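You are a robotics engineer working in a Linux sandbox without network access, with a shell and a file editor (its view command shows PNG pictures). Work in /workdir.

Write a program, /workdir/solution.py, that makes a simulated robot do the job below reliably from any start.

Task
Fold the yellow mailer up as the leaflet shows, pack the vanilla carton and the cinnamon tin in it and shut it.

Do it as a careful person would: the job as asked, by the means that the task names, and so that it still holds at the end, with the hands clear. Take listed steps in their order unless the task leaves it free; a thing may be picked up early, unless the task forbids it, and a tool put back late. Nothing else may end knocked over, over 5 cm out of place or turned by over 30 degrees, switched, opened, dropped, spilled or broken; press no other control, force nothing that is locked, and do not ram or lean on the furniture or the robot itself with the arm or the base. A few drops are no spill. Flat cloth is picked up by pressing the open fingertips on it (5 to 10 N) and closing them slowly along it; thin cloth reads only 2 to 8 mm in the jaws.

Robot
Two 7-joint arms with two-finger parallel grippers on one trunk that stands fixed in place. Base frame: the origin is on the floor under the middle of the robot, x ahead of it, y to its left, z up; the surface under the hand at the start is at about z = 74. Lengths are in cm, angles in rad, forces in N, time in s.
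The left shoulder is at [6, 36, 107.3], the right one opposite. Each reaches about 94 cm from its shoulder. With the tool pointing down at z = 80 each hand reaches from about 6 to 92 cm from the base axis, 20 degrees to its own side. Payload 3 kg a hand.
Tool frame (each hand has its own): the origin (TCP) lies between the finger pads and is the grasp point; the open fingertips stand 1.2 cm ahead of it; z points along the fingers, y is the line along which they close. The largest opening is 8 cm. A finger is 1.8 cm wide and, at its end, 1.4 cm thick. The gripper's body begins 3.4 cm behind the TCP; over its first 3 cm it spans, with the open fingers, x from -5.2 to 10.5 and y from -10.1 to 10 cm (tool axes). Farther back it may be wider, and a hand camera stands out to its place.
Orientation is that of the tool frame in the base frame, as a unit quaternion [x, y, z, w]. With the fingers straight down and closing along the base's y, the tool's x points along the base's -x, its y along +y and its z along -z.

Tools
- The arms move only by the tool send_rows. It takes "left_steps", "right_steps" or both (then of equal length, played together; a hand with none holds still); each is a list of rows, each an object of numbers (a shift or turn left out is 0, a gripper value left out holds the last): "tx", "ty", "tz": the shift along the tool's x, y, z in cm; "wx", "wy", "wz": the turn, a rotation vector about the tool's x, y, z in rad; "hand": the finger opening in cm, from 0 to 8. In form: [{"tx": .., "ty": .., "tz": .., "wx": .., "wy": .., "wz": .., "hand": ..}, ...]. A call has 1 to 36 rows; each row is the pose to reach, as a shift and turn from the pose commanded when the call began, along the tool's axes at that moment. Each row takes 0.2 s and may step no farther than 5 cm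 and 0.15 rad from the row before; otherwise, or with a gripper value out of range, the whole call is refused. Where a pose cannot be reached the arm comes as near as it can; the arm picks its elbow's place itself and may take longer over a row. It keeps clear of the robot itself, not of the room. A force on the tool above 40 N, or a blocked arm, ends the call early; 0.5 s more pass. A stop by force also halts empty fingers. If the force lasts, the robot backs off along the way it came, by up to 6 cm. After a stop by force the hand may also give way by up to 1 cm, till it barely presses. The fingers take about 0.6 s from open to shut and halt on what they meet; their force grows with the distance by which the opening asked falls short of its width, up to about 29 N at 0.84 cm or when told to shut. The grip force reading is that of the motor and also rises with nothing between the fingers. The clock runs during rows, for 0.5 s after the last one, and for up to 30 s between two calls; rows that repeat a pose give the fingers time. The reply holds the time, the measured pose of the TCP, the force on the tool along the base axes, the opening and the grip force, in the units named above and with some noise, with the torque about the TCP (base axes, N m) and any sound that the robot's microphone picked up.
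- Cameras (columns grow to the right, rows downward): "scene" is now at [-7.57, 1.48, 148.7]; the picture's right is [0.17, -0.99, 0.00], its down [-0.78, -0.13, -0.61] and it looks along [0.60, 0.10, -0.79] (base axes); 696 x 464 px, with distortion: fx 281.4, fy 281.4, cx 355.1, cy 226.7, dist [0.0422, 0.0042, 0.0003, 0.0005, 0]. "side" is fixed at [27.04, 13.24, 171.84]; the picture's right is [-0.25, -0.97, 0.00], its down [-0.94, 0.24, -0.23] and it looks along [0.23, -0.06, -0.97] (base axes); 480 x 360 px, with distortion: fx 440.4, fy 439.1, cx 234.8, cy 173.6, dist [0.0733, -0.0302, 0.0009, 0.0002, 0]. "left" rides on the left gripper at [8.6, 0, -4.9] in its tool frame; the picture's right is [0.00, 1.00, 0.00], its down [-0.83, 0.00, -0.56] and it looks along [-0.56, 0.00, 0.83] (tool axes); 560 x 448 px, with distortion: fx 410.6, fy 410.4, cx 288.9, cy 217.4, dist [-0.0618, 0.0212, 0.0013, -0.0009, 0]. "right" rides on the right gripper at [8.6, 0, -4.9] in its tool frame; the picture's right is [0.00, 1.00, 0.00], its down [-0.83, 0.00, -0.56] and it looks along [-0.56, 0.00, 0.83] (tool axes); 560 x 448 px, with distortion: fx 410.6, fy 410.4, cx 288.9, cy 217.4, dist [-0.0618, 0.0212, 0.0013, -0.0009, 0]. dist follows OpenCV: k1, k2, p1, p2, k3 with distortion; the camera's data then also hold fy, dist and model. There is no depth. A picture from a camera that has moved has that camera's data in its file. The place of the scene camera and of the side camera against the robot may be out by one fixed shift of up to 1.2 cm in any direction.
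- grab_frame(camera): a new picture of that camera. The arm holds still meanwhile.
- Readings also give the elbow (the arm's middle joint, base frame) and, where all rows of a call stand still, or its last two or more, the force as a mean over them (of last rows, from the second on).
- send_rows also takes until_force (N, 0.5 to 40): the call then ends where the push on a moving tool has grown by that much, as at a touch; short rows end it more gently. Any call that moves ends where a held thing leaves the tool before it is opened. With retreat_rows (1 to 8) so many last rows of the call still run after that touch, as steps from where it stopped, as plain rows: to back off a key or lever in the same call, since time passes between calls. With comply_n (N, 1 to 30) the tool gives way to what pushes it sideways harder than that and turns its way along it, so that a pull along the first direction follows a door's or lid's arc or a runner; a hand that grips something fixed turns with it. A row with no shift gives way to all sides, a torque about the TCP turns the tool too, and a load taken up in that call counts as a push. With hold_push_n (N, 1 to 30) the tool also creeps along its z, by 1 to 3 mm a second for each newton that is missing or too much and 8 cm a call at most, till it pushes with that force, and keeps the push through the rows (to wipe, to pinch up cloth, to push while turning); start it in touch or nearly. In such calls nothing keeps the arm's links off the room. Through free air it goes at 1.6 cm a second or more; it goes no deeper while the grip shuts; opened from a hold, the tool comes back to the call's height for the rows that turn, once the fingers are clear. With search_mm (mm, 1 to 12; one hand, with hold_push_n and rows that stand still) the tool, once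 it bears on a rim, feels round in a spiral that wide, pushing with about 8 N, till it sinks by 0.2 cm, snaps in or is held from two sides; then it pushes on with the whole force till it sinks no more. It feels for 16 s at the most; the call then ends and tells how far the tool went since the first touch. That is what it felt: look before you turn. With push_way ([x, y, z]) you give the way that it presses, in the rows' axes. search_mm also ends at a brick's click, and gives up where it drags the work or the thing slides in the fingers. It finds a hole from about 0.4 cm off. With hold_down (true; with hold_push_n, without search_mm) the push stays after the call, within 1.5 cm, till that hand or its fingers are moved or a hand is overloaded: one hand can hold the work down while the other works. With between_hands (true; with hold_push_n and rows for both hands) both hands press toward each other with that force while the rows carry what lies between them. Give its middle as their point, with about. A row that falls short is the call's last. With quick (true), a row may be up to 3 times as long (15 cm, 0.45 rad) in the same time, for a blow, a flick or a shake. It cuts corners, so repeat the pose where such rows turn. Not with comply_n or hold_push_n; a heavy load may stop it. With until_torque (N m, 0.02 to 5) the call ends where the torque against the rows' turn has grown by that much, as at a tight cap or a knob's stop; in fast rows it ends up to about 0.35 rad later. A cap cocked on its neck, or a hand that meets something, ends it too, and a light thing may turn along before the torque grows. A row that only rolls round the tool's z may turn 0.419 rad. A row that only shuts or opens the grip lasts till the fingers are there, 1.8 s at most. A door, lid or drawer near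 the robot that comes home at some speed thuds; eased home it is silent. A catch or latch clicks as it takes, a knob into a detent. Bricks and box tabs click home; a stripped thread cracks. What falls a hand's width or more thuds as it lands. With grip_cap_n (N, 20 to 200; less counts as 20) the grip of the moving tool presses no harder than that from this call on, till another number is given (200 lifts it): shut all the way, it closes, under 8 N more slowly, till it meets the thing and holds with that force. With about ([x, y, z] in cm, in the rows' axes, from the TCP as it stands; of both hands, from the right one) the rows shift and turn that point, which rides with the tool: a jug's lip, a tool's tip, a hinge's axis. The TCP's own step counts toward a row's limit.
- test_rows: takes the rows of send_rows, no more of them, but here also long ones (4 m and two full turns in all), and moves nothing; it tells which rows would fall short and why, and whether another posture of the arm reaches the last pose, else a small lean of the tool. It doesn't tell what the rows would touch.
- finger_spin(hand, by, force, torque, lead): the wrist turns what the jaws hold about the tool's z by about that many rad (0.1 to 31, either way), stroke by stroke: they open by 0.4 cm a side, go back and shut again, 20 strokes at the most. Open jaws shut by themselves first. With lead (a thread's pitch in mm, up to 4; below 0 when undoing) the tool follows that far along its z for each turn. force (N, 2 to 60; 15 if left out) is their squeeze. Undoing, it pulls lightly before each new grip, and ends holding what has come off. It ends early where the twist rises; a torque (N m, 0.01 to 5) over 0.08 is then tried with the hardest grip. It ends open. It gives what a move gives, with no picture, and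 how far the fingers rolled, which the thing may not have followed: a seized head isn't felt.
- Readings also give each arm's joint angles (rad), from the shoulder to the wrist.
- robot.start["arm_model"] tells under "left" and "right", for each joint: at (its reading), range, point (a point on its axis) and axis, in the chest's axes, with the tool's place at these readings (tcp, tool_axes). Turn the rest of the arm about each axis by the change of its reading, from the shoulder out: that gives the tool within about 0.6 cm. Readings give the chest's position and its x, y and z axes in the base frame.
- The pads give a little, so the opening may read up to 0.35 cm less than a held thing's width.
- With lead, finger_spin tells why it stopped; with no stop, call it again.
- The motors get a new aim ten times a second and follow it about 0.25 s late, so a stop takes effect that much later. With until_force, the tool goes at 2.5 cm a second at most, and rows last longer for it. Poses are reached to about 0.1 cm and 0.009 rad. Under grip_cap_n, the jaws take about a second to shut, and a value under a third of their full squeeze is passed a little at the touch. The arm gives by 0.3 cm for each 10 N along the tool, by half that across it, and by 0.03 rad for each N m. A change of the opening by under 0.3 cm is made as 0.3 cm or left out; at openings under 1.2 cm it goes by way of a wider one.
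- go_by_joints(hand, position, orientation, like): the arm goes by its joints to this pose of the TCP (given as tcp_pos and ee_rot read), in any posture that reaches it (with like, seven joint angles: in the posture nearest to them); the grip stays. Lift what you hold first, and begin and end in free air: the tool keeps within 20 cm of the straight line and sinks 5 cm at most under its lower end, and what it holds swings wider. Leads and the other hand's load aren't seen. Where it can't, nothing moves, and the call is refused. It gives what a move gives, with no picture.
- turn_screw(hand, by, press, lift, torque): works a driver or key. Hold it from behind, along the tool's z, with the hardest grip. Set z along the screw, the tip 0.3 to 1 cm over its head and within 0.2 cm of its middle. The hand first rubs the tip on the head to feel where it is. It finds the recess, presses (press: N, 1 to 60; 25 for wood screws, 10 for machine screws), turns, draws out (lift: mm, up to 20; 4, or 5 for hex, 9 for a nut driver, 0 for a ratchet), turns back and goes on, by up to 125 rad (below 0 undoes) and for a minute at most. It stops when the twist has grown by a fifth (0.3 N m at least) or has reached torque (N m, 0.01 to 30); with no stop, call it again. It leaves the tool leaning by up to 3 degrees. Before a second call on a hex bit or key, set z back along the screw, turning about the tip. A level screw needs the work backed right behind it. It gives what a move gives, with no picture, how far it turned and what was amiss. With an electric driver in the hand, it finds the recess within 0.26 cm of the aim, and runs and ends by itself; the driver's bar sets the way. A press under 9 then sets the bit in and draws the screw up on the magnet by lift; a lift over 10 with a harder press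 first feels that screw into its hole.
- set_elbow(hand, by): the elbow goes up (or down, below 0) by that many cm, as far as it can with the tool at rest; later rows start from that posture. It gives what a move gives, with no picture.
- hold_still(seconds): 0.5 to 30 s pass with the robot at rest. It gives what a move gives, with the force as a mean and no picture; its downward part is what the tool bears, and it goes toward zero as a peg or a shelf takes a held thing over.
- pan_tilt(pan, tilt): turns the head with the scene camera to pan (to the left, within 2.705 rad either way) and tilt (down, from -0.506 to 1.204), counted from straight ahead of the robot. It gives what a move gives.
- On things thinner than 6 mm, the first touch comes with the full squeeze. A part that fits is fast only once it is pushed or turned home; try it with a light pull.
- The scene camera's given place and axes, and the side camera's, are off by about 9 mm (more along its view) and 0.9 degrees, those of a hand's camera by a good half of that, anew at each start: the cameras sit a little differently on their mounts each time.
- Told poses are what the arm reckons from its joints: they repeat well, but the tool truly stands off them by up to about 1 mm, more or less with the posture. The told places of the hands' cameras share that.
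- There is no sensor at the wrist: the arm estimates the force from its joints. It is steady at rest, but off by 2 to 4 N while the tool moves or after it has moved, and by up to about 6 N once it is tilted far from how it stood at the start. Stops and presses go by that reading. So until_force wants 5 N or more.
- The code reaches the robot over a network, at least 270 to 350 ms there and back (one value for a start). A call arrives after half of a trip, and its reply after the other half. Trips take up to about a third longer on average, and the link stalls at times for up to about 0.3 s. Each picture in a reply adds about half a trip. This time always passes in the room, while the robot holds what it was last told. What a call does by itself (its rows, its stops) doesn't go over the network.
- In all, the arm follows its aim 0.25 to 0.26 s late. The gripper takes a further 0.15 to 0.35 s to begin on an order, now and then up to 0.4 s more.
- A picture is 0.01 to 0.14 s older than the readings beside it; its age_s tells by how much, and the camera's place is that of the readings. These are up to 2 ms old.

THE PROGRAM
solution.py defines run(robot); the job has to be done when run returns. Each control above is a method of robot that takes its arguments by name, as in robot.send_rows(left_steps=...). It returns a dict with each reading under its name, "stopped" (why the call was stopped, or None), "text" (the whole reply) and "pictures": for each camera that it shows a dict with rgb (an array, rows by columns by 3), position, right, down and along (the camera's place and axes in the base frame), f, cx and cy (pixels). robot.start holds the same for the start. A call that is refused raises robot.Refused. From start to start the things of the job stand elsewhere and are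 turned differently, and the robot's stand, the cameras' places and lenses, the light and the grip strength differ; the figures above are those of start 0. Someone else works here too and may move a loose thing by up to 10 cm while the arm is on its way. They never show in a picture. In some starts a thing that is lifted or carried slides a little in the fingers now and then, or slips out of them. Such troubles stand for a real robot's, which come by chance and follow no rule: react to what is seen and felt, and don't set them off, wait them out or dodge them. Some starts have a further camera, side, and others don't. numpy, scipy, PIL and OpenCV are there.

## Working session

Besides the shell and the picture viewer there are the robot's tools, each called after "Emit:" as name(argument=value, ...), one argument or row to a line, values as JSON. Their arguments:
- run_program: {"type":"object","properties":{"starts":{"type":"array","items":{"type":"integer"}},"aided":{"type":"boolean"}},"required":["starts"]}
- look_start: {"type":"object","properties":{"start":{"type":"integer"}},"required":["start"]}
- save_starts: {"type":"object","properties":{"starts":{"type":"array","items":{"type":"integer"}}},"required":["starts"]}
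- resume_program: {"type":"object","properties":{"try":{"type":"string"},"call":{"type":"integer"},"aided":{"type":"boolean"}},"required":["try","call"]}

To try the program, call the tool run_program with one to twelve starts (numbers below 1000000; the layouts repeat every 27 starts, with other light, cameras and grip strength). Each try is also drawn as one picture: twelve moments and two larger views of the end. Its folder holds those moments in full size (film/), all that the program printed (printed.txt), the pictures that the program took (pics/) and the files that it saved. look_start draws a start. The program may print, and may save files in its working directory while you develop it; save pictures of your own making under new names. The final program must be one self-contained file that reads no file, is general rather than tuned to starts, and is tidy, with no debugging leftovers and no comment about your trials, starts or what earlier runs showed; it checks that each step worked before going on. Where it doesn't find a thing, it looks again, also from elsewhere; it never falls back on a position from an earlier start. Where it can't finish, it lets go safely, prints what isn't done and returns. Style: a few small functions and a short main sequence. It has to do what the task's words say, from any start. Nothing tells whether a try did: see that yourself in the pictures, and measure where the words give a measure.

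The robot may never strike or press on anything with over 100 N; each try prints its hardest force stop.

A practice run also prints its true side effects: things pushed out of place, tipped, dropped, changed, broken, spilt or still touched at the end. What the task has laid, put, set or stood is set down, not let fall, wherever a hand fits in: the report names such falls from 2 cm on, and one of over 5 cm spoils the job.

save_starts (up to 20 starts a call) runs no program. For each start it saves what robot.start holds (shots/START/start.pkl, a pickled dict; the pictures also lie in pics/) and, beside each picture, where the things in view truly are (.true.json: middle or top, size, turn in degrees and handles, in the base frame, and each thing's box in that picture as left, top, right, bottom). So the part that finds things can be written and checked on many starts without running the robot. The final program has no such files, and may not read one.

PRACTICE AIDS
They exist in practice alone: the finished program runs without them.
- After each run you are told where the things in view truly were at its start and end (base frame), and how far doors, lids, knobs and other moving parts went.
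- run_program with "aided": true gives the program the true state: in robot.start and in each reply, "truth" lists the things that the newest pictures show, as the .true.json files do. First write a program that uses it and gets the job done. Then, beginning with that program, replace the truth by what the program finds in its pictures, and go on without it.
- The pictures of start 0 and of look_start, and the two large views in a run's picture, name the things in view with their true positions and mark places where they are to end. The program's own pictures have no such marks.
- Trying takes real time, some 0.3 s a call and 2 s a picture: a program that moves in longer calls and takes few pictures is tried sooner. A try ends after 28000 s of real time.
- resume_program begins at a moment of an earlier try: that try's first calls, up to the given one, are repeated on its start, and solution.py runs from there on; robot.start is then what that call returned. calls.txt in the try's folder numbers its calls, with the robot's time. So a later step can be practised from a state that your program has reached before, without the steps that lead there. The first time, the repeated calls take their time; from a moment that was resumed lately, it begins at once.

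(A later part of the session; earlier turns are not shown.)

Emit:
run_program(
  starts=[54,55,56,57,59,61,62,64,67,73,77,80],
  aided=true,
)

```text
start 54: the program ran to its end; ended at 768 s after 365 calls; force stops 2, the hardest at 58 N; side effects: none; picture: runs/052_start54/film.png
truly, at the start (base frame, cm): yellow mailer middle [48.8, 6.6, 74.1], turned -48.0 degrees; vanilla carton middle [51.8, 36.4, 74.8], turned 83.0 degrees; yellow mailer inside top [49.1, 6.9, 74.3], turned -48.0 degrees; cinnamon tin middle [51.8, -21.0, 74.8], turned 1.0 degrees; grater housing middle [57.5, -34.0, 79.0], turned -90.0 degrees; shredding drum middle [47.5, -34.5, 79.5], turned -90.0 degrees; yellow mailer right front ear middle [49.9, -6.9, 74.1], turned to -0.0 degrees (shut 90.0, open 0.0); yellow mailer right inner wall middle [61.0, -7.0, 74.1], turned to 0.0 degrees (shut 90.0, open 0.0); yellow mailer right wall top middle [58.9, -4.6, 74.1], turned to 0.0 degrees (shut 90.0, open 0.0); yellow mailer right outer wall middle [56.7, -2.1, 74.1], turned to -0.0 degrees (shut 90.0, open 0.0); yellow mailer left lid wing middle [54.5, 25.1, 74.1], turned to 0.0 degrees (shut 90.0, open 0.0); yellow mailer left back ear middle [47.6, 20.2, 74.1], turned to 0.0 degrees (shut 90.0, open 0.0); yellow dish middle [37.0, -34.0, 76.1], turned -90.0 degrees; yellow mailer front wall middle [42.6, 1.1, 74.1], turned to 0.0 degrees (shut 90.0, open 0.0); yellow mailer right back ear middle [62.1, 4.1, 74.1], turned to 0.0 degrees (shut 90.0, open 0.0); yellow mailer lid middle [61.1, 17.7, 74.1], turned to -0.0 degrees (shut 90.0, open 0.0)
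truly, at the end (base frame, cm): yellow mailer middle [58.8, 11.3, 75.4], turned 171.0 degrees; vanilla carton middle [46.6, 10.7, 75.9], turned -176.0 degrees; yellow mailer inside top [58.7, 10.9, 75.5], turned 171.0 degrees; cinnamon tin middle [47.0, 4.8, 75.2], turned 4.0 degrees; grater housing middle [57.5, -34.2, 79.0], turned -89.0 degrees; shredding drum middle [47.5, -34.5, 79.5], turned -90.0 degrees; leaflet middle [77.4, -53.0, 87.3], turned -90.0 degrees; grater base middle [53.5, -53.0, 76.0], turned -90.0 degrees; yellow mailer front wall middle [59.8, 17.9, 79.2], turned to 46.2 degrees (shut 90.0, open 0.0); heat dial middle [60.5, 58.5, 74.8], turned -90.0 degrees; grater column middle [38.5, -46.0, 77.7], turned -90.0 degrees; yellow mailer right front ear middle [50.6, 17.3, 80.3], turned to 76.3 degrees (shut 90.0, open 0.0); yellow mailer left front ear middle [70.5, 16.2, 79.1], turned to -0.0 degrees (shut 90.0, open 0.0); yellow dish middle [37.0, -34.0, 76.1], turned -90.0 degrees; hinge pin middle [50.7, 61.5, 74.8], turned -90.0 degrees; cheddar chunk middle [38.5, -55.0, 76.1], turned -90.0 degrees
truly, parts that move: yellow mailer right front ear turns from 90 (shut) to 0 (open) degrees: -0 at the start, -0 to 166.8 on the way, 76.3 at the end; yellow mailer right inner wall turns from 90 (shut) to 0 (open) degrees: 0 at the start, -0.1 to 0.1 on the way, -0.1 at the end; yellow mailer right wall top turns from 90 (shut) to 0 (open) degrees: 0 at the start, 0 to 0.3 on the way, 0.1 at the end; yellow mailer right outer wall turns from 90 (shut) to 0 (open) degrees: -0 at the start, -0.3 to 1.4 on the way, -0 at the end; yellow mailer left lid wing turns from 90 (shut) to 0 (open) degrees: 0 at the start, 0 to 1.3 on the way, 1.2 at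 the end; yellow mailer left back ear turns from 90 (shut) to 0 (open) degrees: 0 at the start, 0 to 1.3 on the way, 1.3 at the end; yellow mailer front wall turns from 90 (shut) to 0 (open) degrees: 0 at the start, 0 to 88.5 on the way, 46.2 at the end; yellow mailer right back ear turns from 90 (shut) to 0 (open) degrees: 0 at the start, -0.9 to 1.4 on the way, -0.4 at the end

start 55: the program ran to its end; ended at 728 s after 337 calls; force stops 4, the hardest at 49 N; side effects: none; picture: runs/052_start55/film.png
truly, at the start (base frame, cm): yellow mailer middle [51.3, -7.3, 74.1], turned -63.0 degrees; vanilla carton middle [53.4, 16.3, 74.8], turned -77.0 degrees; yellow mailer inside top [51.7, -7.2, 74.3], turned -63.0 degrees; cinnamon tin middle [65.2, -36.1, 74.8], turned -43.0 degrees; yellow mailer right inner wall middle [59.6, -23.7, 74.1], turned to 0.0 degrees (shut 90.0, open 0.0); yellow mailer right wall top middle [58.1, -20.8, 74.1], turned to 0.0 degrees (shut 90.0, open 0.0); yellow mailer left lid wing middle [61.7, 8.9, 74.1], turned to 0.0 degrees (shut 90.0, open 0.0); yellow mailer right outer wall middle [56.7, -17.9, 74.1], turned to -0.0 degrees (shut 90.0, open 0.0); yellow mailer right front ear middle [48.9, -20.7, 74.1], turned to -0.0 degrees (shut 90.0, open 0.0); yellow mailer tuck flap middle [73.1, 3.6, 74.1], turned to -0.0 degrees (shut 90.0, open 0.0); yellow mailer lid middle [66.1, 0.1, 74.1], turned to -0.0 degrees (shut 90.0, open 0.0); yellow mailer left back ear middle [53.8, 6.1, 74.1], turned to 0.0 degrees (shut 90.0, open 0.0); yellow mailer right back ear middle [63.6, -13.3, 74.1], turned to 0.0 degrees (shut 90.0, open 0.0); yellow mailer back wall middle [58.8, -3.6, 74.1], turned to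 -0.0 degrees (shut 90.0, open 0.0); yellow mailer right lid wing middle [70.6, -8.7, 74.1], turned to 0.0 degrees (shut 90.0, open 0.0); yellow mailer left outer wall middle [46.0, 3.2, 74.1], turned to -0.0 degrees (shut 90.0, open 0.0)
truly, at the end (base frame, cm): yellow mailer middle [52.5, -2.5, 74.1], turned -95.0 degrees; vanilla carton middle [52.4, 1.1, 75.1], turned -4.0 degrees; yellow mailer inside top [52.9, -2.5, 74.3], turned -95.0 degrees; cinnamon tin middle [51.4, -5.3, 75.1], turned -7.0 degrees; hinge pin middle [55.7, 36.5, 74.8], turned -90.0 degrees; drip tray middle [56.7, 46.0, 75.0], turned -90.0 degrees; heat dial middle [65.5, 33.5, 74.8], turned -90.0 degrees; overflow ring middle [72.0, 43.5, 74.5], turned -90.0 degrees; grater housing middle [62.5, -59.0, 79.0], turned -90.0 degrees; shredding drum middle [52.5, -59.5, 79.5], turned -90.0 degrees; yellow mailer right lid wing middle [61.7, -13.2, 84.3], turned to -0.5 degrees (shut 90.0, open 0.0); yellow mailer right wall top middle [51.4, -14.9, 79.1], turned to 52.0 degrees (shut 90.0, open 0.0); yellow mailer right inner wall middle [51.7, -12.1, 80.5], turned to 55.0 degrees (shut 90.0, open 0.0); yellow dish middle [42.0, -59.0, 76.1], turned -90.0 degrees; yellow mailer right outer wall middle [51.6, -13.1, 76.5], turned to 51.3 degrees (shut 90.0, open 0.0); yellow mailer left wall top middle [53.7, 10.7, 78.5], turned to 32.6 degrees (shut 90.0, open 0.0)
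truly, parts that move: yellow mailer right inner wall turns from 90 (shut) to 0 (open) degrees: 0 at the start, 0 to 117.6 on the way, 55 at the end; yellow mailer right wall top turns from 90 (shut) to 0 (open) degrees: 0 at the start, -0.1 to 99.1 on the way, 52 at the end; yellow mailer left lid wing turns from 90 (shut) to 0 (open) degrees: 0 at the start, -20.1 to 5.1 on the way, -3.7 at the end; yellow mailer right outer wall turns from 90 (shut) to 0 (open) degrees: -0 at the start, -2.3 to 90.4 on the way, 51.3 at the end; yellow mailer right front ear turns from 90 (shut) to 0 (open) degrees: -0 at the start, -0.7 to 164.2 on the way, 84.8 at the end; yellow mailer tuck flap turns from 90 (shut) to 0 (open) degrees: -0 at the start, -58 to 0.1 on the way, -24.7 at the end; yellow mailer lid turns from 90 (shut) to 0 (open) degrees: -0 at the start, -0.7 to 14.7 on the way, -0.1 at the end; yellow mailer left back ear turns from 90 (shut) to 0 (open) degrees: 0 at the start, -0.8 to 157 on the way, 80.9 at the end

start 56: the program ran to its end; ended at 829 s after 370 calls; force stops 0; side effects: none; picture: runs/052_start56/film.png
truly, at the start (base frame, cm): yellow mailer middle [53.1, -8.4, 74.1], turned 108.0 degrees; vanilla carton middle [62.0, 23.1, 74.8], turned -94.0 degrees; yellow mailer inside top [52.7, -8.5, 74.3], turned 108.0 degrees; cinnamon tin middle [53.4, -35.5, 74.8], turned 124.0 degrees; yellow mailer left inner wall middle [58.9, -25.8, 74.1], turned to 0.0 degrees (shut 90.0, open 0.0); yellow mailer left wall top middle [57.9, -22.7, 74.1], turned to 0.0 degrees (shut 90.0, open 0.0); shredding drum middle [52.5, -54.5, 79.5], turned -90.0 degrees; yellow mailer left outer wall middle [56.9, -19.6, 74.1],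 turned to -0.0 degrees (shut 90.0, open 0.0); yellow mailer left back ear middle [48.8, -21.3, 74.1], turned to 0.0 degrees (shut 90.0, open 0.0); grater housing middle [62.5, -54.0, 79.0], turned -90.0 degrees; yellow mailer left lid wing middle [40.5, -23.0, 74.1], turned to 0.0 degrees (shut 90.0, open 0.0); yellow mailer left front ear middle [64.3, -16.1, 74.1], turned to -0.0 degrees (shut 90.0, open 0.0); yellow dish middle [42.0, -54.0, 76.1], turned -90.0 degrees; yellow mailer back wall middle [45.2, -11.0, 74.1], turned to -0.0 degrees (shut 90.0, open 0.0); yellow mailer right front ear middle [57.5, 4.5, 74.1], turned to -0.0 degrees (shut 90.0, open 0.0); yellow mailer lid middle [37.4, -13.6, 74.1], turned to -0.0 degrees (shut 90.0, open 0.0)
truly, at the end (base frame, cm): yellow mailer middle [49.6, -2.0, 74.2], turned -90.0 degrees; vanilla carton middle [49.8, 1.0, 75.2], turned 0.0 degrees; heat dial middle [65.5, 38.5, 74.8], turned -90.0 degrees; hinge pin middle [55.7, 41.5, 74.8], turned -90.0 degrees; grater housing middle [62.5, -54.0, 79.0], turned -90.0 degrees; shredding drum middle [52.5, -54.5, 79.5], turned -90.0 degrees; drip tray middle [56.7, 51.0, 75.0], turned -90.0 degrees; overflow ring middle [72.0, 48.5, 74.5], turned -90.0 degrees; yellow dish middle [42.0, -54.0, 76.1], turned -90.0 degrees; yellow mailer right wall top middle [49.6, -10.5, 80.0], turned to 94.9 degrees (shut 90.0, open 0.0); grater column middle [43.5, -66.0, 77.7], turned -90.0 degrees; yellow mailer right outer wall middle [49.6, -10.8, 77.1], turned to 89.6 degrees (shut 90.0, open 0.0); yellow mailer right inner wall middle [49.6, -10.2, 77.1], turned to 85.4 degrees (shut 90.0, open 0.0); yellow mailer left wall top middle [49.6, 6.5, 80.1], turned to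 88.1 degrees (shut 90.0, open 0.0); grater base middle [58.5, -73.0, 76.0], turned -90.0 degrees; yellow mailer left outer wall middle [49.6, 6.9, 77.1], turned to 89.5 degrees (shut 90.0, open 0.0)
truly, parts that move: yellow mailer left inner wall turns from 90 (shut) to 0 (open) degrees: 0 at the start, 0 to 107.6 on the way, 91.2 at the end; yellow mailer left wall top turns from 90 (shut) to 0 (open) degrees: 0 at the start, 0 to 99.3 on the way, 88.1 at the end; yellow mailer left outer wall turns from 90 (shut) to 0 (open) degrees: -0 at the start, -2.4 to 90.4 on the way, 89.5 at the end; yellow mailer left back ear turns from 90 (shut) to 0 (open) degrees: 0 at the start, -0.7 to 155.9 on the way, 89.5 at the end; yellow mailer left lid wing turns from 90 (shut) to 0 (open) degrees: 0 at the start, 0 to 172 on the way, 101.9 at the end; yellow mailer left front ear turns from 90 (shut) to 0 (open) degrees: -0 at the start, -1.1 to 163.2 on the way, 89.5 at the end; yellow mailer back wall turns from 90 (shut) to 0 (open) degrees: -0 at the start, -0 to 138 on the way, 91.2 at the end; yellow mailer right front ear turns from 90 (shut) to 0 (open) degrees: -0 at the start, -0.1 to 162.3 on the way, 89.5 at the end

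start 57: the program ran to its end; ended at 589 s after 269 calls; force stops 1, the hardest at 44 N; side effects: gm cinnamon is still touched; picture: runs/052_start57/film.png
truly, at the start (base frame, cm): yellow mailer middle [57.2, -0.7, 74.1], turned -170.0 degrees; vanilla carton middle [61.2, 23.0, 74.8], turned -158.0 degrees; yellow mailer inside top [57.2, -1.1, 74.3], turned -170.0 degrees; cinnamon tin middle [56.0, -35.6, 74.8], turned -91.0 degrees; yellow mailer left front ear middle [66.4, 9.3, 74.1], turned to -0.0 degrees (shut 90.0, open 0.0); heat dial middle [70.5, 38.5, 74.8], turned -90.0 degrees; hinge pin middle [60.7, 41.5, 74.8], turned -90.0 degrees; yellow mailer front wall middle [55.7, 7.5, 74.1], turned to 0.0 degrees (shut 90.0, open 0.0); yellow mailer left outer wall middle [68.8, 1.3, 74.1], turned to -0.0 degrees (shut 90.0, open 0.0); yellow mailer left wall top middle [72.0, 1.9, 74.1], turned to 0.0 degrees (shut 90.0, open 0.0); yellow mailer left inner wall middle [75.2, 2.5, 74.1], turned to 0.0 degrees (shut 90.0, open 0.0); yellow mailer tuck flap middle [61.4, -24.7, 74.1], turned to -0.0 degrees (shut 90.0, open 0.0); shredding drum middle [57.5, -54.5, 79.5], turned -90.0 degrees; overflow ring middle [77.0, 48.5, 74.5], turned -90.0 degrees; drip tray middle [61.7, 51.0, 75.0], turned -90.0 degrees; yellow mailer right front ear middle [45.0, 5.4, 74.1], turned to -0.0 degrees (shut 90.0, open 0.0)
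truly, at the end (base frame, cm): yellow mailer middle [51.7, -2.0, 74.1], turned -87.0 degrees; vanilla carton middle [50.5, 1.1, 75.1], turned -178.0 degrees; yellow mailer inside top [52.1, -2.0, 74.3], turned -87.0 degrees; cinnamon tin middle [75.0, -18.6, 74.8], turned 172.0 degrees; yellow mailer right lid wing middle [62.2, -11.2, 84.3], turned to 1.3 degrees (shut 90.0, open 0.0); yellow mailer right back ear middle [56.8, -11.2, 77.6], turned to 66.1 degrees (shut 90.0, open 0.0); leaflet middle [92.3, -19.7, 87.3], turned -103.0 degrees; yellow mailer right outer wall middle [52.3, -13.1, 76.1], turned to 40.7 degrees (shut 90.0, open 0.0); hinge pin middle [60.7, 41.5, 74.8], turned -90.0 degrees; yellow mailer right inner wall middle [52.3, -12.6, 79.9], turned to 63.0 degrees (shut 90.0, open 0.0); heat dial middle [70.5, 38.5, 74.8], turned -90.0 degrees; drip tray middle [61.7, 51.0, 75.0], turned -90.0 degrees; yellow mailer lid middle [61.7, -1.4, 84.3], turned to -0.3 degrees (shut 90.0, open 0.0); yellow mailer back wall middle [58.3, -1.6, 76.8], turned to 65.4 degrees (shut 90.0, open 0.0); yellow mailer right front ear middle [47.0, -11.1, 77.8], turned to 83.0 degrees (shut 90.0, open 0.0); yellow mailer tuck flap middle [65.0, -1.2, 91.4], turned to 0.2 degrees (shut 90.0, open 0.0)
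truly, parts that move: yellow mailer left front ear turns from 90 (shut) to 0 (open) degrees: -0 at the start, -1.5 to 167 on the way, 86.9 at the end; yellow mailer front wall turns from 90 (shut) to 0 (open) degrees: 0 at the start, -14.3 to 91 on the way, 52.8 at the end; yellow mailer left outer wall turns from 90 (shut) to 0 (open) degrees: -0 at the start, -1.9 to 90.5 on the way, 46.8 at the end; yellow mailer left wall top turns from 90 (shut) to 0 (open) degrees: 0 at the start, 0 to 64.1 on the way, 31.3 at the end; yellow mailer left inner wall turns from 90 (shut) to 0 (open) degrees: 0 at the start, 0 to 113.8 on the way, 66.6 at the end; yellow mailer tuck flap turns from 90 (shut) to 0 (open) degrees: -0 at the start, -0 to 0.3 on the way, 0.2 at the end; yellow mailer right front ear turns from 90 (shut) to 0 (open) degrees: -0 at the start, -0.4 to 160.7 on the way, 83 at the end; yellow mailer lid turns from 90 (shut) to 0 (open) degrees: -0 at the start, -0.3 to 3.4 on the way, -0.3 at the end
Not done: no grip

start 59: the program ran to its end; ended at 775 s after 357 calls; force stops 2, the hardest at 50 N; side effects: none; picture: runs/052_start59/film.png
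truly, at the start (base frame, cm): yellow mailer middle [59.1, 6.5, 74.1], turned -97.0 degrees; vanilla carton middle [61.3, 35.0, 74.8], turned 34.0 degrees; yellow mailer inside top [59.5, 6.5, 74.3], turned -97.0 degrees; cinnamon tin middle [63.1, -29.1, 74.8], turned -57.0 degrees; yellow mailer right inner wall middle [56.9, -11.7, 74.1], turned to 0.0 degrees (shut 90.0, open 0.0); yellow mailer right wall top middle [57.3, -8.5, 74.1], turned to 0.0 degrees (shut 90.0, open 0.0); yellow mailer right outer wall middle [57.7, -5.2, 74.1], turned to -0.0 degrees (shut 90.0, open 0.0); yellow mailer right front ear middle [49.6, -3.3, 74.1], turned to -0.0 degrees (shut 90.0, open 0.0); yellow mailer left inner wall middle [61.2, 24.7, 74.1], turned to 0.0 degrees (shut 90.0, open 0.0); yellow mailer left wall top middle [60.8, 21.5, 74.1], turned to 0.0 degrees (shut 90.0, open 0.0); shredding drum middle [62.5, -39.5, 79.5], turned -90.0 degrees; yellow mailer left outer wall middle [60.4, 18.2, 74.1], turned to -0.0 degrees (shut 90.0, open 0.0); yellow mailer right back ear middle [66.0, -5.2, 74.1], turned to 0.0 degrees (shut 90.0, open 0.0); yellow mailer left back ear middle [68.5, 16.4, 74.1], turned to 0.0 degrees (shut 90.0, open 0.0); yellow dish middle [52.0, -39.0, 76.1], turned -90.0 degrees; yellow mailer left front ear middle [52.2, 18.3, 74.1], turned to -0.0 degrees (shut 90.0, open 0.0)
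truly, at the end (base frame, cm): yellow mailer middle [57.3, 3.9, 74.1], turned -87.0 degrees; vanilla carton middle [56.4, 7.6, 75.1], turned 4.0 degrees; yellow mailer inside top [57.7, 3.9, 74.3], turned -87.0 degrees; cinnamon tin middle [56.4, 1.7, 75.1], turned -174.0 degrees; shredding drum middle [62.5, -39.5, 79.5], turned -90.0 degrees; grater housing middle [72.5, -39.0, 79.0], turned -90.0 degrees; yellow dish middle [52.0, -39.0, 76.1], turned -90.0 degrees; grater column middle [53.5, -51.0, 77.7], turned -90.0 degrees; hinge pin middle [65.7, 56.5, 74.8], turned -90.0 degrees; yellow mailer left lid wing middle [66.9, 14.2, 84.3], turned to -9.1 degrees (shut 90.0, open 0.0); cheddar chunk middle [53.5, -60.0, 76.1], turned -90.0 degrees; grater base middle [68.5, -58.0, 76.0], turned -90.0 degrees; yellow mailer left inner wall middle [56.8, 15.2, 80.7], turned to 65.6 degrees (shut 90.0, open 0.0); heat dial middle [75.5, 53.5, 74.8], turned -90.0 degrees; yellow mailer left outer wall middle [56.8, 14.9, 76.1], turned to 42.2 degrees (shut 90.0, open 0.0); yellow mailer left back ear middle [61.4, 12.9, 77.7], turned to 82.0 degrees (shut 90.0, open 0.0)
truly, parts that move: yellow mailer right inner wall turns from 90 (shut) to 0 (open) degrees: 0 at the start, 0 to 112 on the way, 62.1 at the end; yellow mailer right wall top turns from 90 (shut) to 0 (open) degrees: 0 at the start, 0 to 98 on the way, 45.3 at the end; yellow mailer right outer wall turns from 90 (shut) to 0 (open) degrees: -0 at the start, -2 to 90.4 on the way, 50.7 at the end; yellow mailer right front ear turns from 90 (shut) to 0 (open) degrees: -0 at the start, -0.3 to 160.8 on the way, 83.3 at the end; yellow mailer left inner wall turns from 90 (shut) to 0 (open) degrees: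 0 at the start, 0 to 112.6 on the way, 65.6 at the end; yellow mailer left wall top turns from 90 (shut) to 0 (open) degrees: 0 at the start, 0 to 63 on the way, 30.7 at the end; yellow mailer left outer wall turns from 90 (shut) to 0 (open) degrees: -0 at the start, -2.3 to 90.6 on the way, 42.2 at the end; yellow mailer right back ear turns from 90 (shut) to 0 (open) degrees: 0 at the start, 0 to 149.5 on the way, 77.3 at the end

start 61: the program ran to its end; ended at 720 s after 336 calls; force stops 0; side effects: none; picture: runs/052_start61/film.png
truly, at the start (base frame, cm): yellow mailer middle [57.0, 0.5, 74.1], turned -120.0 degrees; vanilla carton middle [76.5, 17.2, 74.8], turned -74.0 degrees; yellow mailer inside top [57.3, 0.3, 74.3], turned -120.0 degrees; cinnamon tin middle [74.8, -32.4, 74.8], turned -144.0 degrees; shredding drum middle [57.5, -44.5, 79.5], turned -90.0 degrees; yellow mailer left front ear middle [55.2, 14.0, 74.1], turned to -0.0 degrees (shut 90.0, open 0.0); yellow mailer left wall top middle [64.4, 13.6, 74.1], turned to 0.0 degrees (shut 90.0, open 0.0); yellow mailer left outer wall middle [62.8, 10.7, 74.1], turned to -0.0 degrees (shut 90.0, open 0.0); yellow mailer left inner wall middle [66.0, 16.4, 74.1], turned to 0.0 degrees (shut 90.0, open 0.0); grater housing middle [67.5, -44.0, 79.0], turned -90.0 degrees; yellow mailer front wall middle [49.7, 4.6, 74.1], turned to 0.0 degrees (shut 90.0, open 0.0); yellow dish middle [47.0, -44.0, 76.1], turned -90.0 degrees; yellow mailer left back ear middle [69.5, 5.9, 74.1], turned to 0.0 degrees (shut 90.0, open 0.0); yellow mailer right inner wall middle [47.9, -15.5, 74.1], turned to 0.0 degrees (shut 90.0, open 0.0); yellow mailer right lid wing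 middle [66.5, -16.3, 74.1], turned to 0.0 degrees (shut 90.0, open 0.0); yellow mailer right back ear middle [58.8, -13.0, 74.1], turned to 0.0 degrees (shut 90.0, open 0.0)
truly, at the end (base frame, cm): yellow mailer middle [50.0, -0.6, 74.1], turned -89.0 degrees; vanilla carton middle [50.6, 2.2, 75.1], turned 2.0 degrees; shredding drum middle [57.5, -44.5, 79.5], turned -90.0 degrees; grater housing middle [67.5, -44.0, 79.0], turned -90.0 degrees; hinge pin middle [60.7, 51.5, 74.8], turned -90.0 degrees; yellow dish middle [47.0, -44.0, 76.1], turned -90.0 degrees; heat dial middle [70.5, 48.5, 74.8], turned -90.0 degrees; grater column middle [48.5, -56.0, 77.7], turned -90.0 degrees; drip tray middle [61.7, 61.0, 75.0], turned -90.0 degrees; grater base middle [63.5, -63.0, 76.0], turned -90.0 degrees; overflow ring middle [77.0, 58.5, 74.5], turned -90.0 degrees; cheddar chunk middle [48.5, -65.0, 76.1], turned -90.0 degrees; yellow mailer left inner wall middle [49.7, 10.0, 79.7], turned to 64.9 degrees (shut 90.0, open 0.0); yellow mailer right wall top middle [50.2, -9.1, 80.0], turned to 93.7 degrees (shut 90.0, open 0.0); yellow mailer left outer wall middle [49.7, 10.5, 76.1], turned to 40.3 degrees (shut 90.0, open 0.0); yellow mailer right outer wall middle [50.2, -9.5, 77.1], turned to 89.5 degrees (shut 90.0, open 0.0)
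truly, parts that move: yellow mailer left front ear turns from 90 (shut) to 0 (open) degrees: -0 at the start, -0 to 164.7 on the way, 85.8 at the end; yellow mailer left wall top turns from 90 (shut) to 0 (open) degrees: 0 at the start, 0 to 99.4 on the way, 52.9 at the end; yellow mailer left outer wall turns from 90 (shut) to 0 (open) degrees: -0 at the start, -2.4 to 90.4 on the way, 40.3 at the end; yellow mailer left inner wall turns from 90 (shut) to 0 (open) degrees: 0 at the start, 0 to 117.4 on the way, 64.9 at the end; yellow mailer front wall turns from 90 (shut) to 0 (open) degrees: 0 at the start, -12.5 to 91.4 on the way, 87.2 at the end; yellow mailer left back ear turns from 90 (shut) to 0 (open) degrees: 0 at the start, -0.4 to 158.6 on the way, 86.8 at the end; yellow mailer right inner wall turns from 90 (shut) to 0 (open) degrees: 0 at the start, 0 to 108.2 on the way, 85.6 at the end; yellow mailer right lid wing turns from 90 (shut) to 0 (open) degrees: 0 at the start, 0 to 172 on the way, 96 at the end

start 62: the program ran to its end; ended at 716 s after 347 calls; force stops 3, the hardest at 44 N; side effects: none; picture: runs/052_start62/film.png
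truly, at the start (base frame, cm): yellow mailer middle [53.9, -17.3, 74.1], turned -69.0 degrees; vanilla carton middle [64.0, 15.4, 74.8], turned -6.0 degrees; yellow mailer inside top [54.2, -17.2, 74.3], turned -69.0 degrees; cinnamon tin middle [45.6, -46.7, 74.8], turned -76.0 degrees; yellow mailer left inner wall middle [47.2, -0.2, 74.1], turned to 0.0 degrees (shut 90.0, open 0.0); yellow mailer left wall top middle [48.4, -3.2, 74.1], turned to 0.0 degrees (shut 90.0, open 0.0); shredding drum middle [57.5, -59.5, 79.5], turned -90.0 degrees; yellow mailer left outer wall middle [49.6, -6.3, 74.1], turned to -0.0 degrees (shut 90.0, open 0.0); yellow mailer left back ear middle [57.6, -4.2, 74.1], turned to 0.0 degrees (shut 90.0, open 0.0); yellow mailer left front ear middle [42.3, -10.1, 74.1], turned to -0.0 degrees (shut 90.0, open 0.0); yellow dish middle [47.0, -59.0, 76.1], turned -90.0 degrees; yellow mailer left lid wing middle [65.8, -2.1, 74.1], turned to 0.0 degrees (shut 90.0, open 0.0); yellow mailer right inner wall middle [60.5, -34.4, 74.1], turned to 0.0 degrees (shut 90.0, open 0.0); yellow mailer right front ear middle [50.1, -30.4, 74.1], turned to -0.0 degrees (shut 90.0, open 0.0); grater housing middle [67.5, -59.0, 79.0], turned -90.0 degrees; yellow mailer right wall top middle [59.3, -31.4, 74.1], turned to 0.0 degrees (shut 90.0, open 0.0)
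truly, at the end (base frame, cm): yellow mailer middle [52.0, -2.5, 74.1], turned -92.0 degrees; vanilla carton middle [72.0, 21.8, 74.8], turned -2.0 degrees; yellow mailer inside top [52.4, -2.5, 74.3], turned -92.0 degrees; cinnamon tin middle [51.3, -6.0, 75.1], turned -4.0 degrees; hinge pin middle [60.7, 36.5, 74.8], turned -90.0 degrees; drip tray middle [61.7, 46.0, 75.0], turned -90.0 degrees; heat dial middle [70.5, 33.5, 74.8], turned -90.0 degrees; shredding drum middle [57.5, -59.5, 79.5], turned -90.0 degrees; grater housing middle [67.5, -59.0, 79.0], turned -90.0 degrees; overflow ring middle [77.0, 43.5, 74.5], turned -90.0 degrees; yellow mailer right inner wall middle [51.2, -20.8, 74.2], turned to 0.8 degrees (shut 90.0, open 0.0); yellow mailer right lid wing middle [64.7, -12.9, 82.2], turned to 0.7 degrees (shut 90.0, open 0.0); yellow dish middle [47.0, -59.0, 76.1], turned -90.0 degrees; yellow mailer right wall top middle [51.3, -17.6, 74.2], turned to 0.7 degrees (shut 90.0, open 0.0); yellow mailer right back ear middle [58.8, -13.7, 76.2], turned to 1.1 degrees (shut 90.0, open 0.0); yellow mailer left inner wall middle [52.6, 11.9, 77.7], turned to 1.3 degrees (shut 90.0, open 0.0)
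truly, parts that move: yellow mailer left inner wall turns from 90 (shut) to 0 (open) degrees: 0 at the start, 0 to 10.6 on the way, 1.3 at the end; yellow mailer left wall top turns from 90 (shut) to 0 (open) degrees: 0 at the start, 0 to 157.6 on the way, 94 at the end; yellow mailer left outer wall turns from 90 (shut) to 0 (open) degrees: -0 at the start, -3.6 to 14.8 on the way, -0 at the end; yellow mailer left back ear turns from 90 (shut) to 0 (open) degrees: 0 at the start, -3.9 to 18.4 on the way, 4.7 at the end; yellow mailer left front ear turns from 90 (shut) to 0 (open) degrees: -0 at the start, -1.3 to 165.7 on the way, 85.5 at the end; yellow mailer left lid wing turns from 90 (shut) to 0 (open) degrees: 0 at the start, 0 to 1.3 on the way, 0.5 at the end; yellow mailer right inner wall turns from 90 (shut) to 0 (open) degrees: 0 at the start, 0 to 1.3 on the way, 0.8 at the end; yellow mailer right front ear turns from 90 (shut) to 0 (open) degrees: -0 at the start, -0 to 170.3 on the way, 85.8 at the end

start 64: the program ran to its end; ended at 785 s after 368 calls; force stops 7, the hardest at 65 N; side effects: gift mailer on the floor; picture: runs/052_start64/film.png
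truly, at the start (base frame, cm): yellow mailer middle [62.3, 0.5, 74.1], turned -136.0 degrees; vanilla carton middle [56.1, 32.0, 74.8], turned -135.0 degrees; yellow mailer inside top [62.5, 0.2, 74.3], turned -136.0 degrees; cinnamon tin middle [54.5, -24.8, 74.8], turned -134.0 degrees; shredding drum middle [62.5, -39.5, 79.5], turned -90.0 degrees; yellow mailer right back ear middle [60.2, -13.0, 74.1], turned to 0.0 degrees (shut 90.0, open 0.0); yellow mailer left front ear middle [64.3, 14.0, 74.1], turned to -0.0 degrees (shut 90.0, open 0.0); yellow mailer right inner wall middle [49.2, -12.3, 74.1], turned to 0.0 degrees (shut 90.0, open 0.0); yellow mailer right lid wing middle [66.8, -18.3, 74.1], turned to 0.0 degrees (shut 90.0, open 0.0); yellow dish middle [52.0, -39.0, 76.1], turned -90.0 degrees; yellow mailer right wall top middle [51.5, -10.1, 74.1], turned to 0.0 degrees (shut 90.0, open 0.0); yellow mailer right outer wall middle [53.8, -7.8, 74.1], turned to -0.0 degrees (shut 90.0, open 0.0); grater housing middle [72.5, -39.0, 79.0], turned -90.0 degrees; yellow mailer front wall middle [56.4, 6.4, 74.1], turned to 0.0 degrees (shut 90.0, open 0.0); yellow mailer left wall top middle [73.0, 11.1, 74.1], turned to 0.0 degrees (shut 90.0, open 0.0); yellow mailer left outer wall middle [70.7, 8.8, 74.1], turned to -0.0 degrees (shut 90.0, open 0.0)
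truly, at the end (base frame, cm): yellow mailer middle [53.9, 8.9, 0.1], turned 20.0 degrees; vanilla carton middle [57.8, 8.1, 74.8], turned -177.0 degrees; cinnamon tin middle [60.0, 1.6, 74.8], turned -161.0 degrees; shredding drum middle [62.5, -39.5, 79.5], turned -90.0 degrees; grater housing middle [72.5, -39.0, 79.0], turned -90.0 degrees; yellow dish middle [52.0, -39.0, 76.1], turned -90.0 degrees; grater column middle [53.5, -51.0, 77.7], turned -90.0 degrees; hinge pin middle [65.7, 56.5, 74.8], turned -90.0 degrees; cheddar chunk middle [53.5, -60.0, 76.1], turned -90.0 degrees; grater base middle [68.5, -58.0, 76.0], turned -90.0 degrees; heat dial middle [75.5, 53.5, 74.8], turned -90.0 degrees; drip tray middle [66.7, 66.0, 75.0], turned -90.0 degrees; feed chute middle [53.5, -69.0, 77.0], turned -90.0 degrees; leaflet middle [92.4, -58.0, 87.3], turned -90.0 degrees; overflow ring middle [82.0, 63.5, 74.5], turned -90.0 degrees
truly, parts that move: yellow mailer right back ear turns from 90 (shut) to 0 (open) degrees: 0 at the start, 0 to 154 on the way, 89.4 at the end; yellow mailer left front ear turns from 90 (shut) to 0 (open) degrees: -0 at the start, -1.4 to 166.4 on the way, 86.2 at the end; yellow mailer right inner wall turns from 90 (shut) to 0 (open) degrees: 0 at the start, 0 to 109.1 on the way, 87.8 at the end; yellow mailer right lid wing turns from 90 (shut) to 0 (open) degrees: 0 at the start, -14.5 to 1.5 on the way, -1.4 at the end; yellow mailer right wall top turns from 90 (shut) to 0 (open) degrees: 0 at the start, 0 to 98.2 on the way, 91.5 at the end; yellow mailer right outer wall turns from 90 (shut) to 0 (open) degrees: -0 at the start, -1.6 to 90.5 on the way, 89.5 at the end; yellow mailer front wall turns from 90 (shut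) to 0 (open) degrees: 0 at the start, -10.5 to 91.2 on the way, 89.6 at the end; yellow mailer left wall top turns from 90 (shut) to 0 (open) degrees: 0 at the start, 0 to 99.3 on the way, 43.2 at the end

start 67: the program ran to its end; ended at 774 s after 371 calls; force stops 4, the hardest at 45 N; side effects: none; picture: runs/052_start67/film.png
truly, at the start (base frame, cm): yellow mailer middle [60.3, 8.0, 74.1], turned 134.0 degrees; vanilla carton middle [76.7, 20.5, 74.8], turned -155.0 degrees; yellow mailer inside top [60.0, 7.7, 74.3], turned 134.0 degrees; cinnamon tin middle [68.3, -32.4, 74.8], turned -90.0 degrees; yellow mailer right front ear middle [58.6, 21.5, 74.1], turned to -0.0 degrees (shut 90.0, open 0.0); yellow mailer right inner wall middle [47.5, 21.1, 74.1], turned to 0.0 degrees (shut 90.0, open 0.0); yellow mailer right wall top middle [49.8, 18.8, 74.1], turned to 0.0 degrees (shut 90.0, open 0.0); yellow mailer right outer wall middle [52.1, 16.5, 74.1], turned to -0.0 degrees (shut 90.0, open 0.0); yellow mailer front wall middle [66.3, 13.8, 74.1], turned to 0.0 degrees (shut 90.0, open 0.0); yellow mailer right back ear middle [46.8, 10.1, 74.1], turned to 0.0 degrees (shut 90.0, open 0.0); hinge pin middle [65.7, 46.5, 74.8], turned -90.0 degrees; yellow mailer back wall middle [54.3, 2.2, 74.1], turned to -0.0 degrees (shut 90.0, open 0.0); yellow mailer left lid wing middle [55.3, -10.6, 74.1], turned to 0.0 degrees (shut 90.0, open 0.0); yellow mailer right lid wing middle [41.6, 3.5, 74.1], turned to 0.0 degrees (shut 90.0, open 0.0); heat dial middle [75.5, 43.5, 74.8], turned -90.0 degrees; yellow mailer left front ear middle [73.8, 6.0, 74.1], turned to -0.0 degrees (shut 90.0, open 0.0)
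truly, at the end (base frame, cm): yellow mailer middle [57.0, -2.8, 74.1], turned -95.0 degrees; vanilla carton middle [57.3, 0.9, 75.1], turned 176.0 degrees; yellow mailer inside top [57.4, -2.8, 74.3], turned -95.0 degrees; cinnamon tin middle [56.3, -5.1, 75.1], turned 174.0 degrees; shredding drum middle [62.5, -49.5, 79.5], turned -90.0 degrees; hinge pin middle [65.7, 46.5, 74.8], turned -90.0 degrees; grater housing middle [72.5, -49.0, 79.0], turned -90.0 degrees; yellow dish middle [52.0, -49.0, 76.1], turned -90.0 degrees; heat dial middle [75.5, 43.5, 74.8], turned -90.0 degrees; drip tray middle [66.7, 56.0, 75.0], turned -90.0 degrees; grater column middle [53.5, -61.0, 77.7], turned -90.0 degrees; yellow mailer right lid wing middle [66.0, -13.5, 84.4], turned to 0.8 degrees (shut 90.0, open 0.0); yellow mailer right inner wall middle [56.1, -12.5, 80.4], turned to 60.3 degrees (shut 90.0, open 0.0); yellow mailer right outer wall middle [56.0, -13.4, 76.4], turned to 50.2 degrees (shut 90.0, open 0.0); overflow ring middle [82.0, 53.5, 74.5], turned -90.0 degrees; yellow mailer left inner wall middle [58.0, 8.3, 80.7], turned to 65.8 degrees (shut 90.0, open 0.0)
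truly, parts that move: yellow mailer right front ear turns from 90 (shut) to 0 (open) degrees: -0 at the start, -0.5 to 162.9 on the way, 87.8 at the end; yellow mailer right inner wall turns from 90 (shut) to 0 (open) degrees: 0 at the start, 0 to 114.6 on the way, 60.3 at the end; yellow mailer right wall top turns from 90 (shut) to 0 (open) degrees: 0 at the start, 0 to 98.8 on the way, 49.7 at the end; yellow mailer right outer wall turns from 90 (shut) to 0 (open) degrees: -0 at the start, -1.3 to 90.4 on the way, 50.2 at the end; yellow mailer front wall turns from 90 (shut) to 0 (open) degrees: 0 at the start, -10 to 91.2 on the way, 47.3 at the end; yellow mailer right back ear turns from 90 (shut) to 0 (open) degrees: 0 at the start, 0 to 155.7 on the way, 84.8 at the end; yellow mailer back wall turns from 90 (shut) to 0 (open) degrees: -0 at the start, -0.1 to 136.6 on the way, 64.2 at the end; yellow mailer left lid wing turns from 90 (shut) to 0 (open) degrees: 0 at the start, -21.3 to 0.6 on the way, -8.3 at the end

start 73: the program ran to its end; ended at 783 s after 371 calls; force stops 5, the hardest at 50 N; side effects: gm vanilla was dropped, not set down; vanilla carton was let fall 5 cm into its place; picture: runs/052_start73/film.png
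truly, at the start (base frame, cm): yellow mailer middle [62.2, -15.2, 74.1], turned 50.0 degrees; vanilla carton middle [53.7, 27.9, 74.8], turned -57.0 degrees; yellow mailer inside top [61.9, -14.9, 74.3], turned 50.0 degrees; cinnamon tin middle [57.1, -39.6, 74.8], turned 59.0 degrees; yellow mailer right lid wing middle [55.8, 3.1, 74.1], turned to 0.0 degrees (shut 90.0, open 0.0); yellow mailer right back ear middle [62.9, -1.6, 74.1], turned to 0.0 degrees (shut 90.0, open 0.0); shredding drum middle [57.5, -49.5, 79.5], turned -90.0 degrees; yellow mailer left inner wall middle [50.4, -29.2, 74.1], turned to 0.0 degrees (shut 90.0, open 0.0); yellow mailer right inner wall middle [74.0, -1.1, 74.1], turned to 0.0 degrees (shut 90.0, open 0.0); yellow mailer left wall top middle [52.5, -26.7, 74.1], turned to 0.0 degrees (shut 90.0, open 0.0); yellow mailer left outer wall middle [54.6, -24.2, 74.1], turned to -0.0 degrees (shut 90.0, open 0.0); yellow mailer left front ear middle [61.5, -28.8, 74.1], turned to -0.0 degrees (shut 90.0, open 0.0); yellow mailer right wall top middle [71.9, -3.6, 74.1], turned to 0.0 degrees (shut 90.0, open 0.0); yellow mailer right outer wall middle [69.8, -6.1, 74.1], turned to -0.0 degrees (shut 90.0, open 0.0); yellow mailer left back ear middle [48.9, -18.2, 74.1], turned to 0.0 degrees (shut 90.0, open 0.0); heat dial middle [70.5, 43.5, 74.8], turned -90.0 degrees
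truly, at the end (base frame, cm): yellow mailer middle [52.1, -2.5, 74.1], turned -94.0 degrees; vanilla carton middle [52.1, 0.7, 75.1], turned 5.0 degrees; yellow mailer inside top [52.5, -2.5, 74.3], turned -94.0 degrees; cinnamon tin middle [51.9, -5.6, 75.1], turned -13.0 degrees; shredding drum middle [57.5, -49.5, 79.5], turned -90.0 degrees; grater housing middle [67.5, -49.0, 79.0], turned -90.0 degrees; hinge pin middle [60.7, 46.5, 74.8], turned -90.0 degrees; heat dial middle [70.5, 43.5, 74.8], turned -90.0 degrees; yellow dish middle [47.0, -49.0, 76.1], turned -90.0 degrees; drip tray middle [61.7, 56.0, 75.0], turned -90.0 degrees; yellow mailer right lid wing middle [61.1, -13.0, 84.4], turned to 1.5 degrees (shut 90.0, open 0.0); grater column middle [48.5, -61.0, 77.7], turned -90.0 degrees; overflow ring middle [77.0, 53.5, 74.5], turned -90.0 degrees; yellow mailer right inner wall middle [51.4, -12.2, 80.4], turned to 61.9 degrees (shut 90.0, open 0.0); yellow mailer right back ear middle [56.3, -11.8, 77.7], turned to 77.6 degrees (shut 90.0, open 0.0); yellow mailer right outer wall middle [51.4, -13.2, 76.5], turned to 51.1 degrees (shut 90.0, open 0.0)
truly, parts that move: yellow mailer right lid wing turns from 90 (shut) to 0 (open) degrees: 0 at the start, -15.1 to 1.7 on the way, 1.5 at the end; yellow mailer right back ear turns from 90 (shut) to 0 (open) degrees: 0 at the start, 0 to 150.2 on the way, 77.6 at the end; yellow mailer left inner wall turns from 90 (shut) to 0 (open) degrees: 0 at the start, 0 to 119.3 on the way, 65.4 at the end; yellow mailer right inner wall turns from 90 (shut) to 0 (open) degrees: 0 at the start, 0 to 109.9 on the way, 61.9 at the end; yellow mailer left wall top turns from 90 (shut) to 0 (open) degrees: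 0 at the start, 0 to 71.1 on the way, 35 at the end; yellow mailer left outer wall turns from 90 (shut) to 0 (open) degrees: -0 at the start, -3.5 to 90.6 on the way, 42.8 at the end; yellow mailer left front ear turns from 90 (shut) to 0 (open) degrees: -0 at the start, -1.5 to 166.4 on the way, 86.1 at the end; yellow mailer right wall top turns from 90 (shut) to 0 (open) degrees: 0 at the start, -0.1 to 97.8 on the way, 47.8 at the end

start 77: the program ran to its end; ended at 784 s after 372 calls; force stops 3, the hardest at 50 N; side effects: gm cinnamon was dropped, not set down; cinnamon tin was let fall 7 cm into its place; picture: runs/052_start77/film.png
truly, at the start (base frame, cm): yellow mailer middle [52.9, -14.2, 74.1], turned 46.0 degrees; vanilla carton middle [46.6, 26.7, 74.8], turned 13.0 degrees; yellow mailer inside top [52.6, -13.9, 74.3], turned 46.0 degrees; cinnamon tin middle [39.6, -36.6, 74.8], turned -138.0 degrees; shredding drum middle [52.5, -49.5, 79.5], turned -90.0 degrees; grater housing middle [62.5, -49.0, 79.0], turned -90.0 degrees; yellow mailer left front ear middle [51.2, -27.7, 74.1], turned to -0.0 degrees (shut 90.0, open 0.0); yellow mailer front wall middle [58.8, -20.0, 74.1], turned to 0.0 degrees (shut 90.0, open 0.0); yellow mailer left outer wall middle [44.6, -22.6, 74.1], turned to -0.0 degrees (shut 90.0, open 0.0); yellow mailer left wall top middle [42.3, -25.0, 74.1], turned to 0.0 degrees (shut 90.0, open 0.0); yellow dish middle [42.0, -49.0, 76.1], turned -90.0 degrees; yellow mailer left inner wall middle [40.1, -27.3, 74.1], turned to 0.0 degrees (shut 90.0, open 0.0); yellow mailer right lid wing middle [47.9, 4.5, 74.1], turned to 0.0 degrees (shut 90.0, open 0.0); yellow mailer right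 front ear middle [66.3, -12.2, 74.1], turned to -0.0 degrees (shut 90.0, open 0.0); yellow mailer right back ear middle [54.6, -0.7, 74.1], turned to 0.0 degrees (shut 90.0, open 0.0); grater column middle [43.5, -61.0, 77.7], turned -90.0 degrees
truly, at the end (base frame, cm): yellow mailer middle [52.2, -0.1, 74.1], turned -89.0 degrees; vanilla carton middle [51.1, 3.4, 75.1], turned 2.0 degrees; yellow mailer inside top [52.6, -0.1, 74.3], turned -89.0 degrees; cinnamon tin middle [57.1, -24.9, 74.8], turned 173.0 degrees; grater housing middle [62.5, -49.0, 79.0], turned -90.0 degrees; shredding drum middle [52.5, -49.5, 79.5], turned -90.0 degrees; heat dial middle [65.5, 43.5, 74.8], turned -90.0 degrees; hinge pin middle [55.7, 46.5, 74.8], turned -90.0 degrees; drip tray middle [56.7, 56.0, 75.0], turned -90.0 degrees; overflow ring middle [72.0, 53.5, 74.5], turned -90.0 degrees; yellow dish middle [42.0, -49.0, 76.1], turned -90.0 degrees; yellow mailer right lid wing middle [62.0, -9.8, 84.5], turned to -2.8 degrees (shut 90.0, open 0.0); yellow mailer left lid wing middle [61.9, 9.9, 84.4], turned to -8.8 degrees (shut 90.0, open 0.0); grater column middle [43.5, -61.0, 77.7], turned -90.0 degrees; yellow mailer left inner wall middle [52.0, 11.1, 80.7], turned to 65.6 degrees (shut 90.0, open 0.0); yellow mailer right inner wall middle [52.4, -9.8, 80.6], turned to 51.4 degrees (shut 90.0, open 0.0)
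truly, parts that move: yellow mailer left front ear turns from 90 (shut) to 0 (open) degrees: -0 at the start, -1.5 to 164.9 on the way, 84.9 at the end; yellow mailer front wall turns from 90 (shut) to 0 (open) degrees: 0 at the start, -14.4 to 91.1 on the way, 41.8 at the end; yellow mailer left outer wall turns from 90 (shut) to 0 (open) degrees: -0 at the start, -2.8 to 90.4 on the way, 42.2 at the end; yellow mailer left wall top turns from 90 (shut) to 0 (open) degrees: 0 at the start, 0 to 63.7 on the way, 31 at the end; yellow mailer left inner wall turns from 90 (shut) to 0 (open) degrees: 0 at the start, 0 to 113.5 on the way, 65.6 at the end; yellow mailer right lid wing turns from 90 (shut) to 0 (open) degrees: 0 at the start, -3.7 to 1.5 on the way, -2.8 at the end; yellow mailer right front ear turns from 90 (shut) to 0 (open) degrees: -0 at the start, -0.5 to 161.6 on the way, 83.3 at the end; yellow mailer right back ear turns from 90 (shut) to 0 (open) degrees: 0 at the start, 0 to 152.8 on the way, 79.2 at the end

start 80: the program ran to its end; ended at 775 s after 371 calls; force stops 1, the hardest at 40 N; side effects: none; picture: runs/052_start80/film.png
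truly, at the start (base frame, cm): yellow mailer middle [59.1, -6.5, 74.1], turned 15.0 degrees; vanilla carton middle [74.4, 18.3, 74.8], turned 62.0 degrees; yellow mailer inside top [58.9, -6.1, 74.3], turned 15.0 degrees; cinnamon tin middle [45.6, -25.0, 74.8], turned -71.0 degrees; shredding drum middle [57.5, -49.5, 79.5], turned -90.0 degrees; yellow mailer tuck flap middle [52.5, 17.0, 74.1], turned to -0.0 degrees (shut 90.0, open 0.0); grater housing middle [67.5, -49.0, 79.0], turned -90.0 degrees; yellow mailer right lid wing middle [64.1, 12.1, 74.1], turned to 0.0 degrees (shut 90.0, open 0.0); yellow mailer lid middle [54.6, 9.4, 74.1], turned to -0.0 degrees (shut 90.0, open 0.0); yellow mailer left front ear middle [50.8, -17.3, 74.1], turned to -0.0 degrees (shut 90.0, open 0.0); yellow dish middle [47.0, -49.0, 76.1], turned -90.0 degrees; yellow mailer front wall middle [61.3, -14.5, 74.1], turned to 0.0 degrees (shut 90.0, open 0.0); yellow mailer right back ear middle [67.3, 4.3, 74.1], turned to 0.0 degrees (shut 90.0, open 0.0); yellow mailer back wall middle [56.8, 1.6, 74.1], turned to -0.0 degrees (shut 90.0, open 0.0); yellow mailer left lid wing middle [45.1, 6.8, 74.1], turned to 0.0 degrees (shut 90.0, open 0.0); yellow mailer left outer wall middle [47.7, -9.7, 74.1], turned to -0.0 degrees (shut 90.0, open 0.0)
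truly, at the end (base frame, cm): yellow mailer middle [52.3, -1.4, 74.1], turned -92.0 degrees; vanilla carton middle [52.2, 2.6, 75.1], turned -178.0 degrees; yellow mailer inside top [52.7, -1.4, 74.3], turned -92.0 degrees; cinnamon tin middle [51.4, -3.5, 75.1], turned 179.0 degrees; shredding drum middle [57.5, -49.5, 79.5], turned -90.0 degrees; grater housing middle [67.5, -49.0, 79.0], turned -90.0 degrees; hinge pin middle [60.7, 46.5, 74.8], turned -90.0 degrees; heat dial middle [70.5, 43.5, 74.8], turned -90.0 degrees; yellow dish middle [47.0, -49.0, 76.1], turned -90.0 degrees; drip tray middle [61.7, 56.0, 75.0], turned -90.0 degrees; grater column middle [48.5, -61.0, 77.7], turned -90.0 degrees; yellow mailer right lid wing middle [62.1, -11.6, 84.3], turned to -3.2 degrees (shut 90.0, open 0.0); overflow ring middle [77.0, 53.5, 74.5], turned -90.0 degrees; yellow mailer right wall top middle [51.9, -13.8, 79.1], turned to 52.9 degrees (shut 90.0, open 0.0); yellow mailer right inner wall middle [52.0, -11.0, 80.5], turned to 53.1 degrees (shut 90.0, open 0.0); yellow mailer left lid wing middle [63.0, 8.1, 84.2], turned to -8.2 degrees (shut 90.0, open 0.0)
truly, parts that move: yellow mailer tuck flap turns from 90 (shut) to 0 (open) degrees: -0 at the start, -63.5 to -0 on the way, -27 at the end; yellow mailer right lid wing turns from 90 (shut) to 0 (open) degrees: 0 at the start, -16.5 to 1.5 on the way, -3.2 at the end; yellow mailer lid turns from 90 (shut) to 0 (open) degrees: -0 at the start, -1.2 to 16 on the way, 2.4 at the end; yellow mailer left front ear turns from 90 (shut) to 0 (open) degrees: -0 at the start, -1.5 to 165.5 on the way, 85.8 at the end; yellow mailer front wall turns from 90 (shut) to 0 (open) degrees: 0 at the start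, -12.3 to 92.5 on the way, 42.6 at the end; yellow mailer right back ear turns from 90 (shut) to 0 (open) degrees: 0 at the start, 0 to 150.4 on the way, 77.3 at the end; yellow mailer back wall turns from 90 (shut) to 0 (open) degrees: -0 at the start, -0.1 to 137.7 on the way, 64.2 at the end; yellow mailer left lid wing turns from 90 (shut) to 0 (open) degrees: 0 at the start, -21.4 to 1.2 on the way, -8.2 at the end
```

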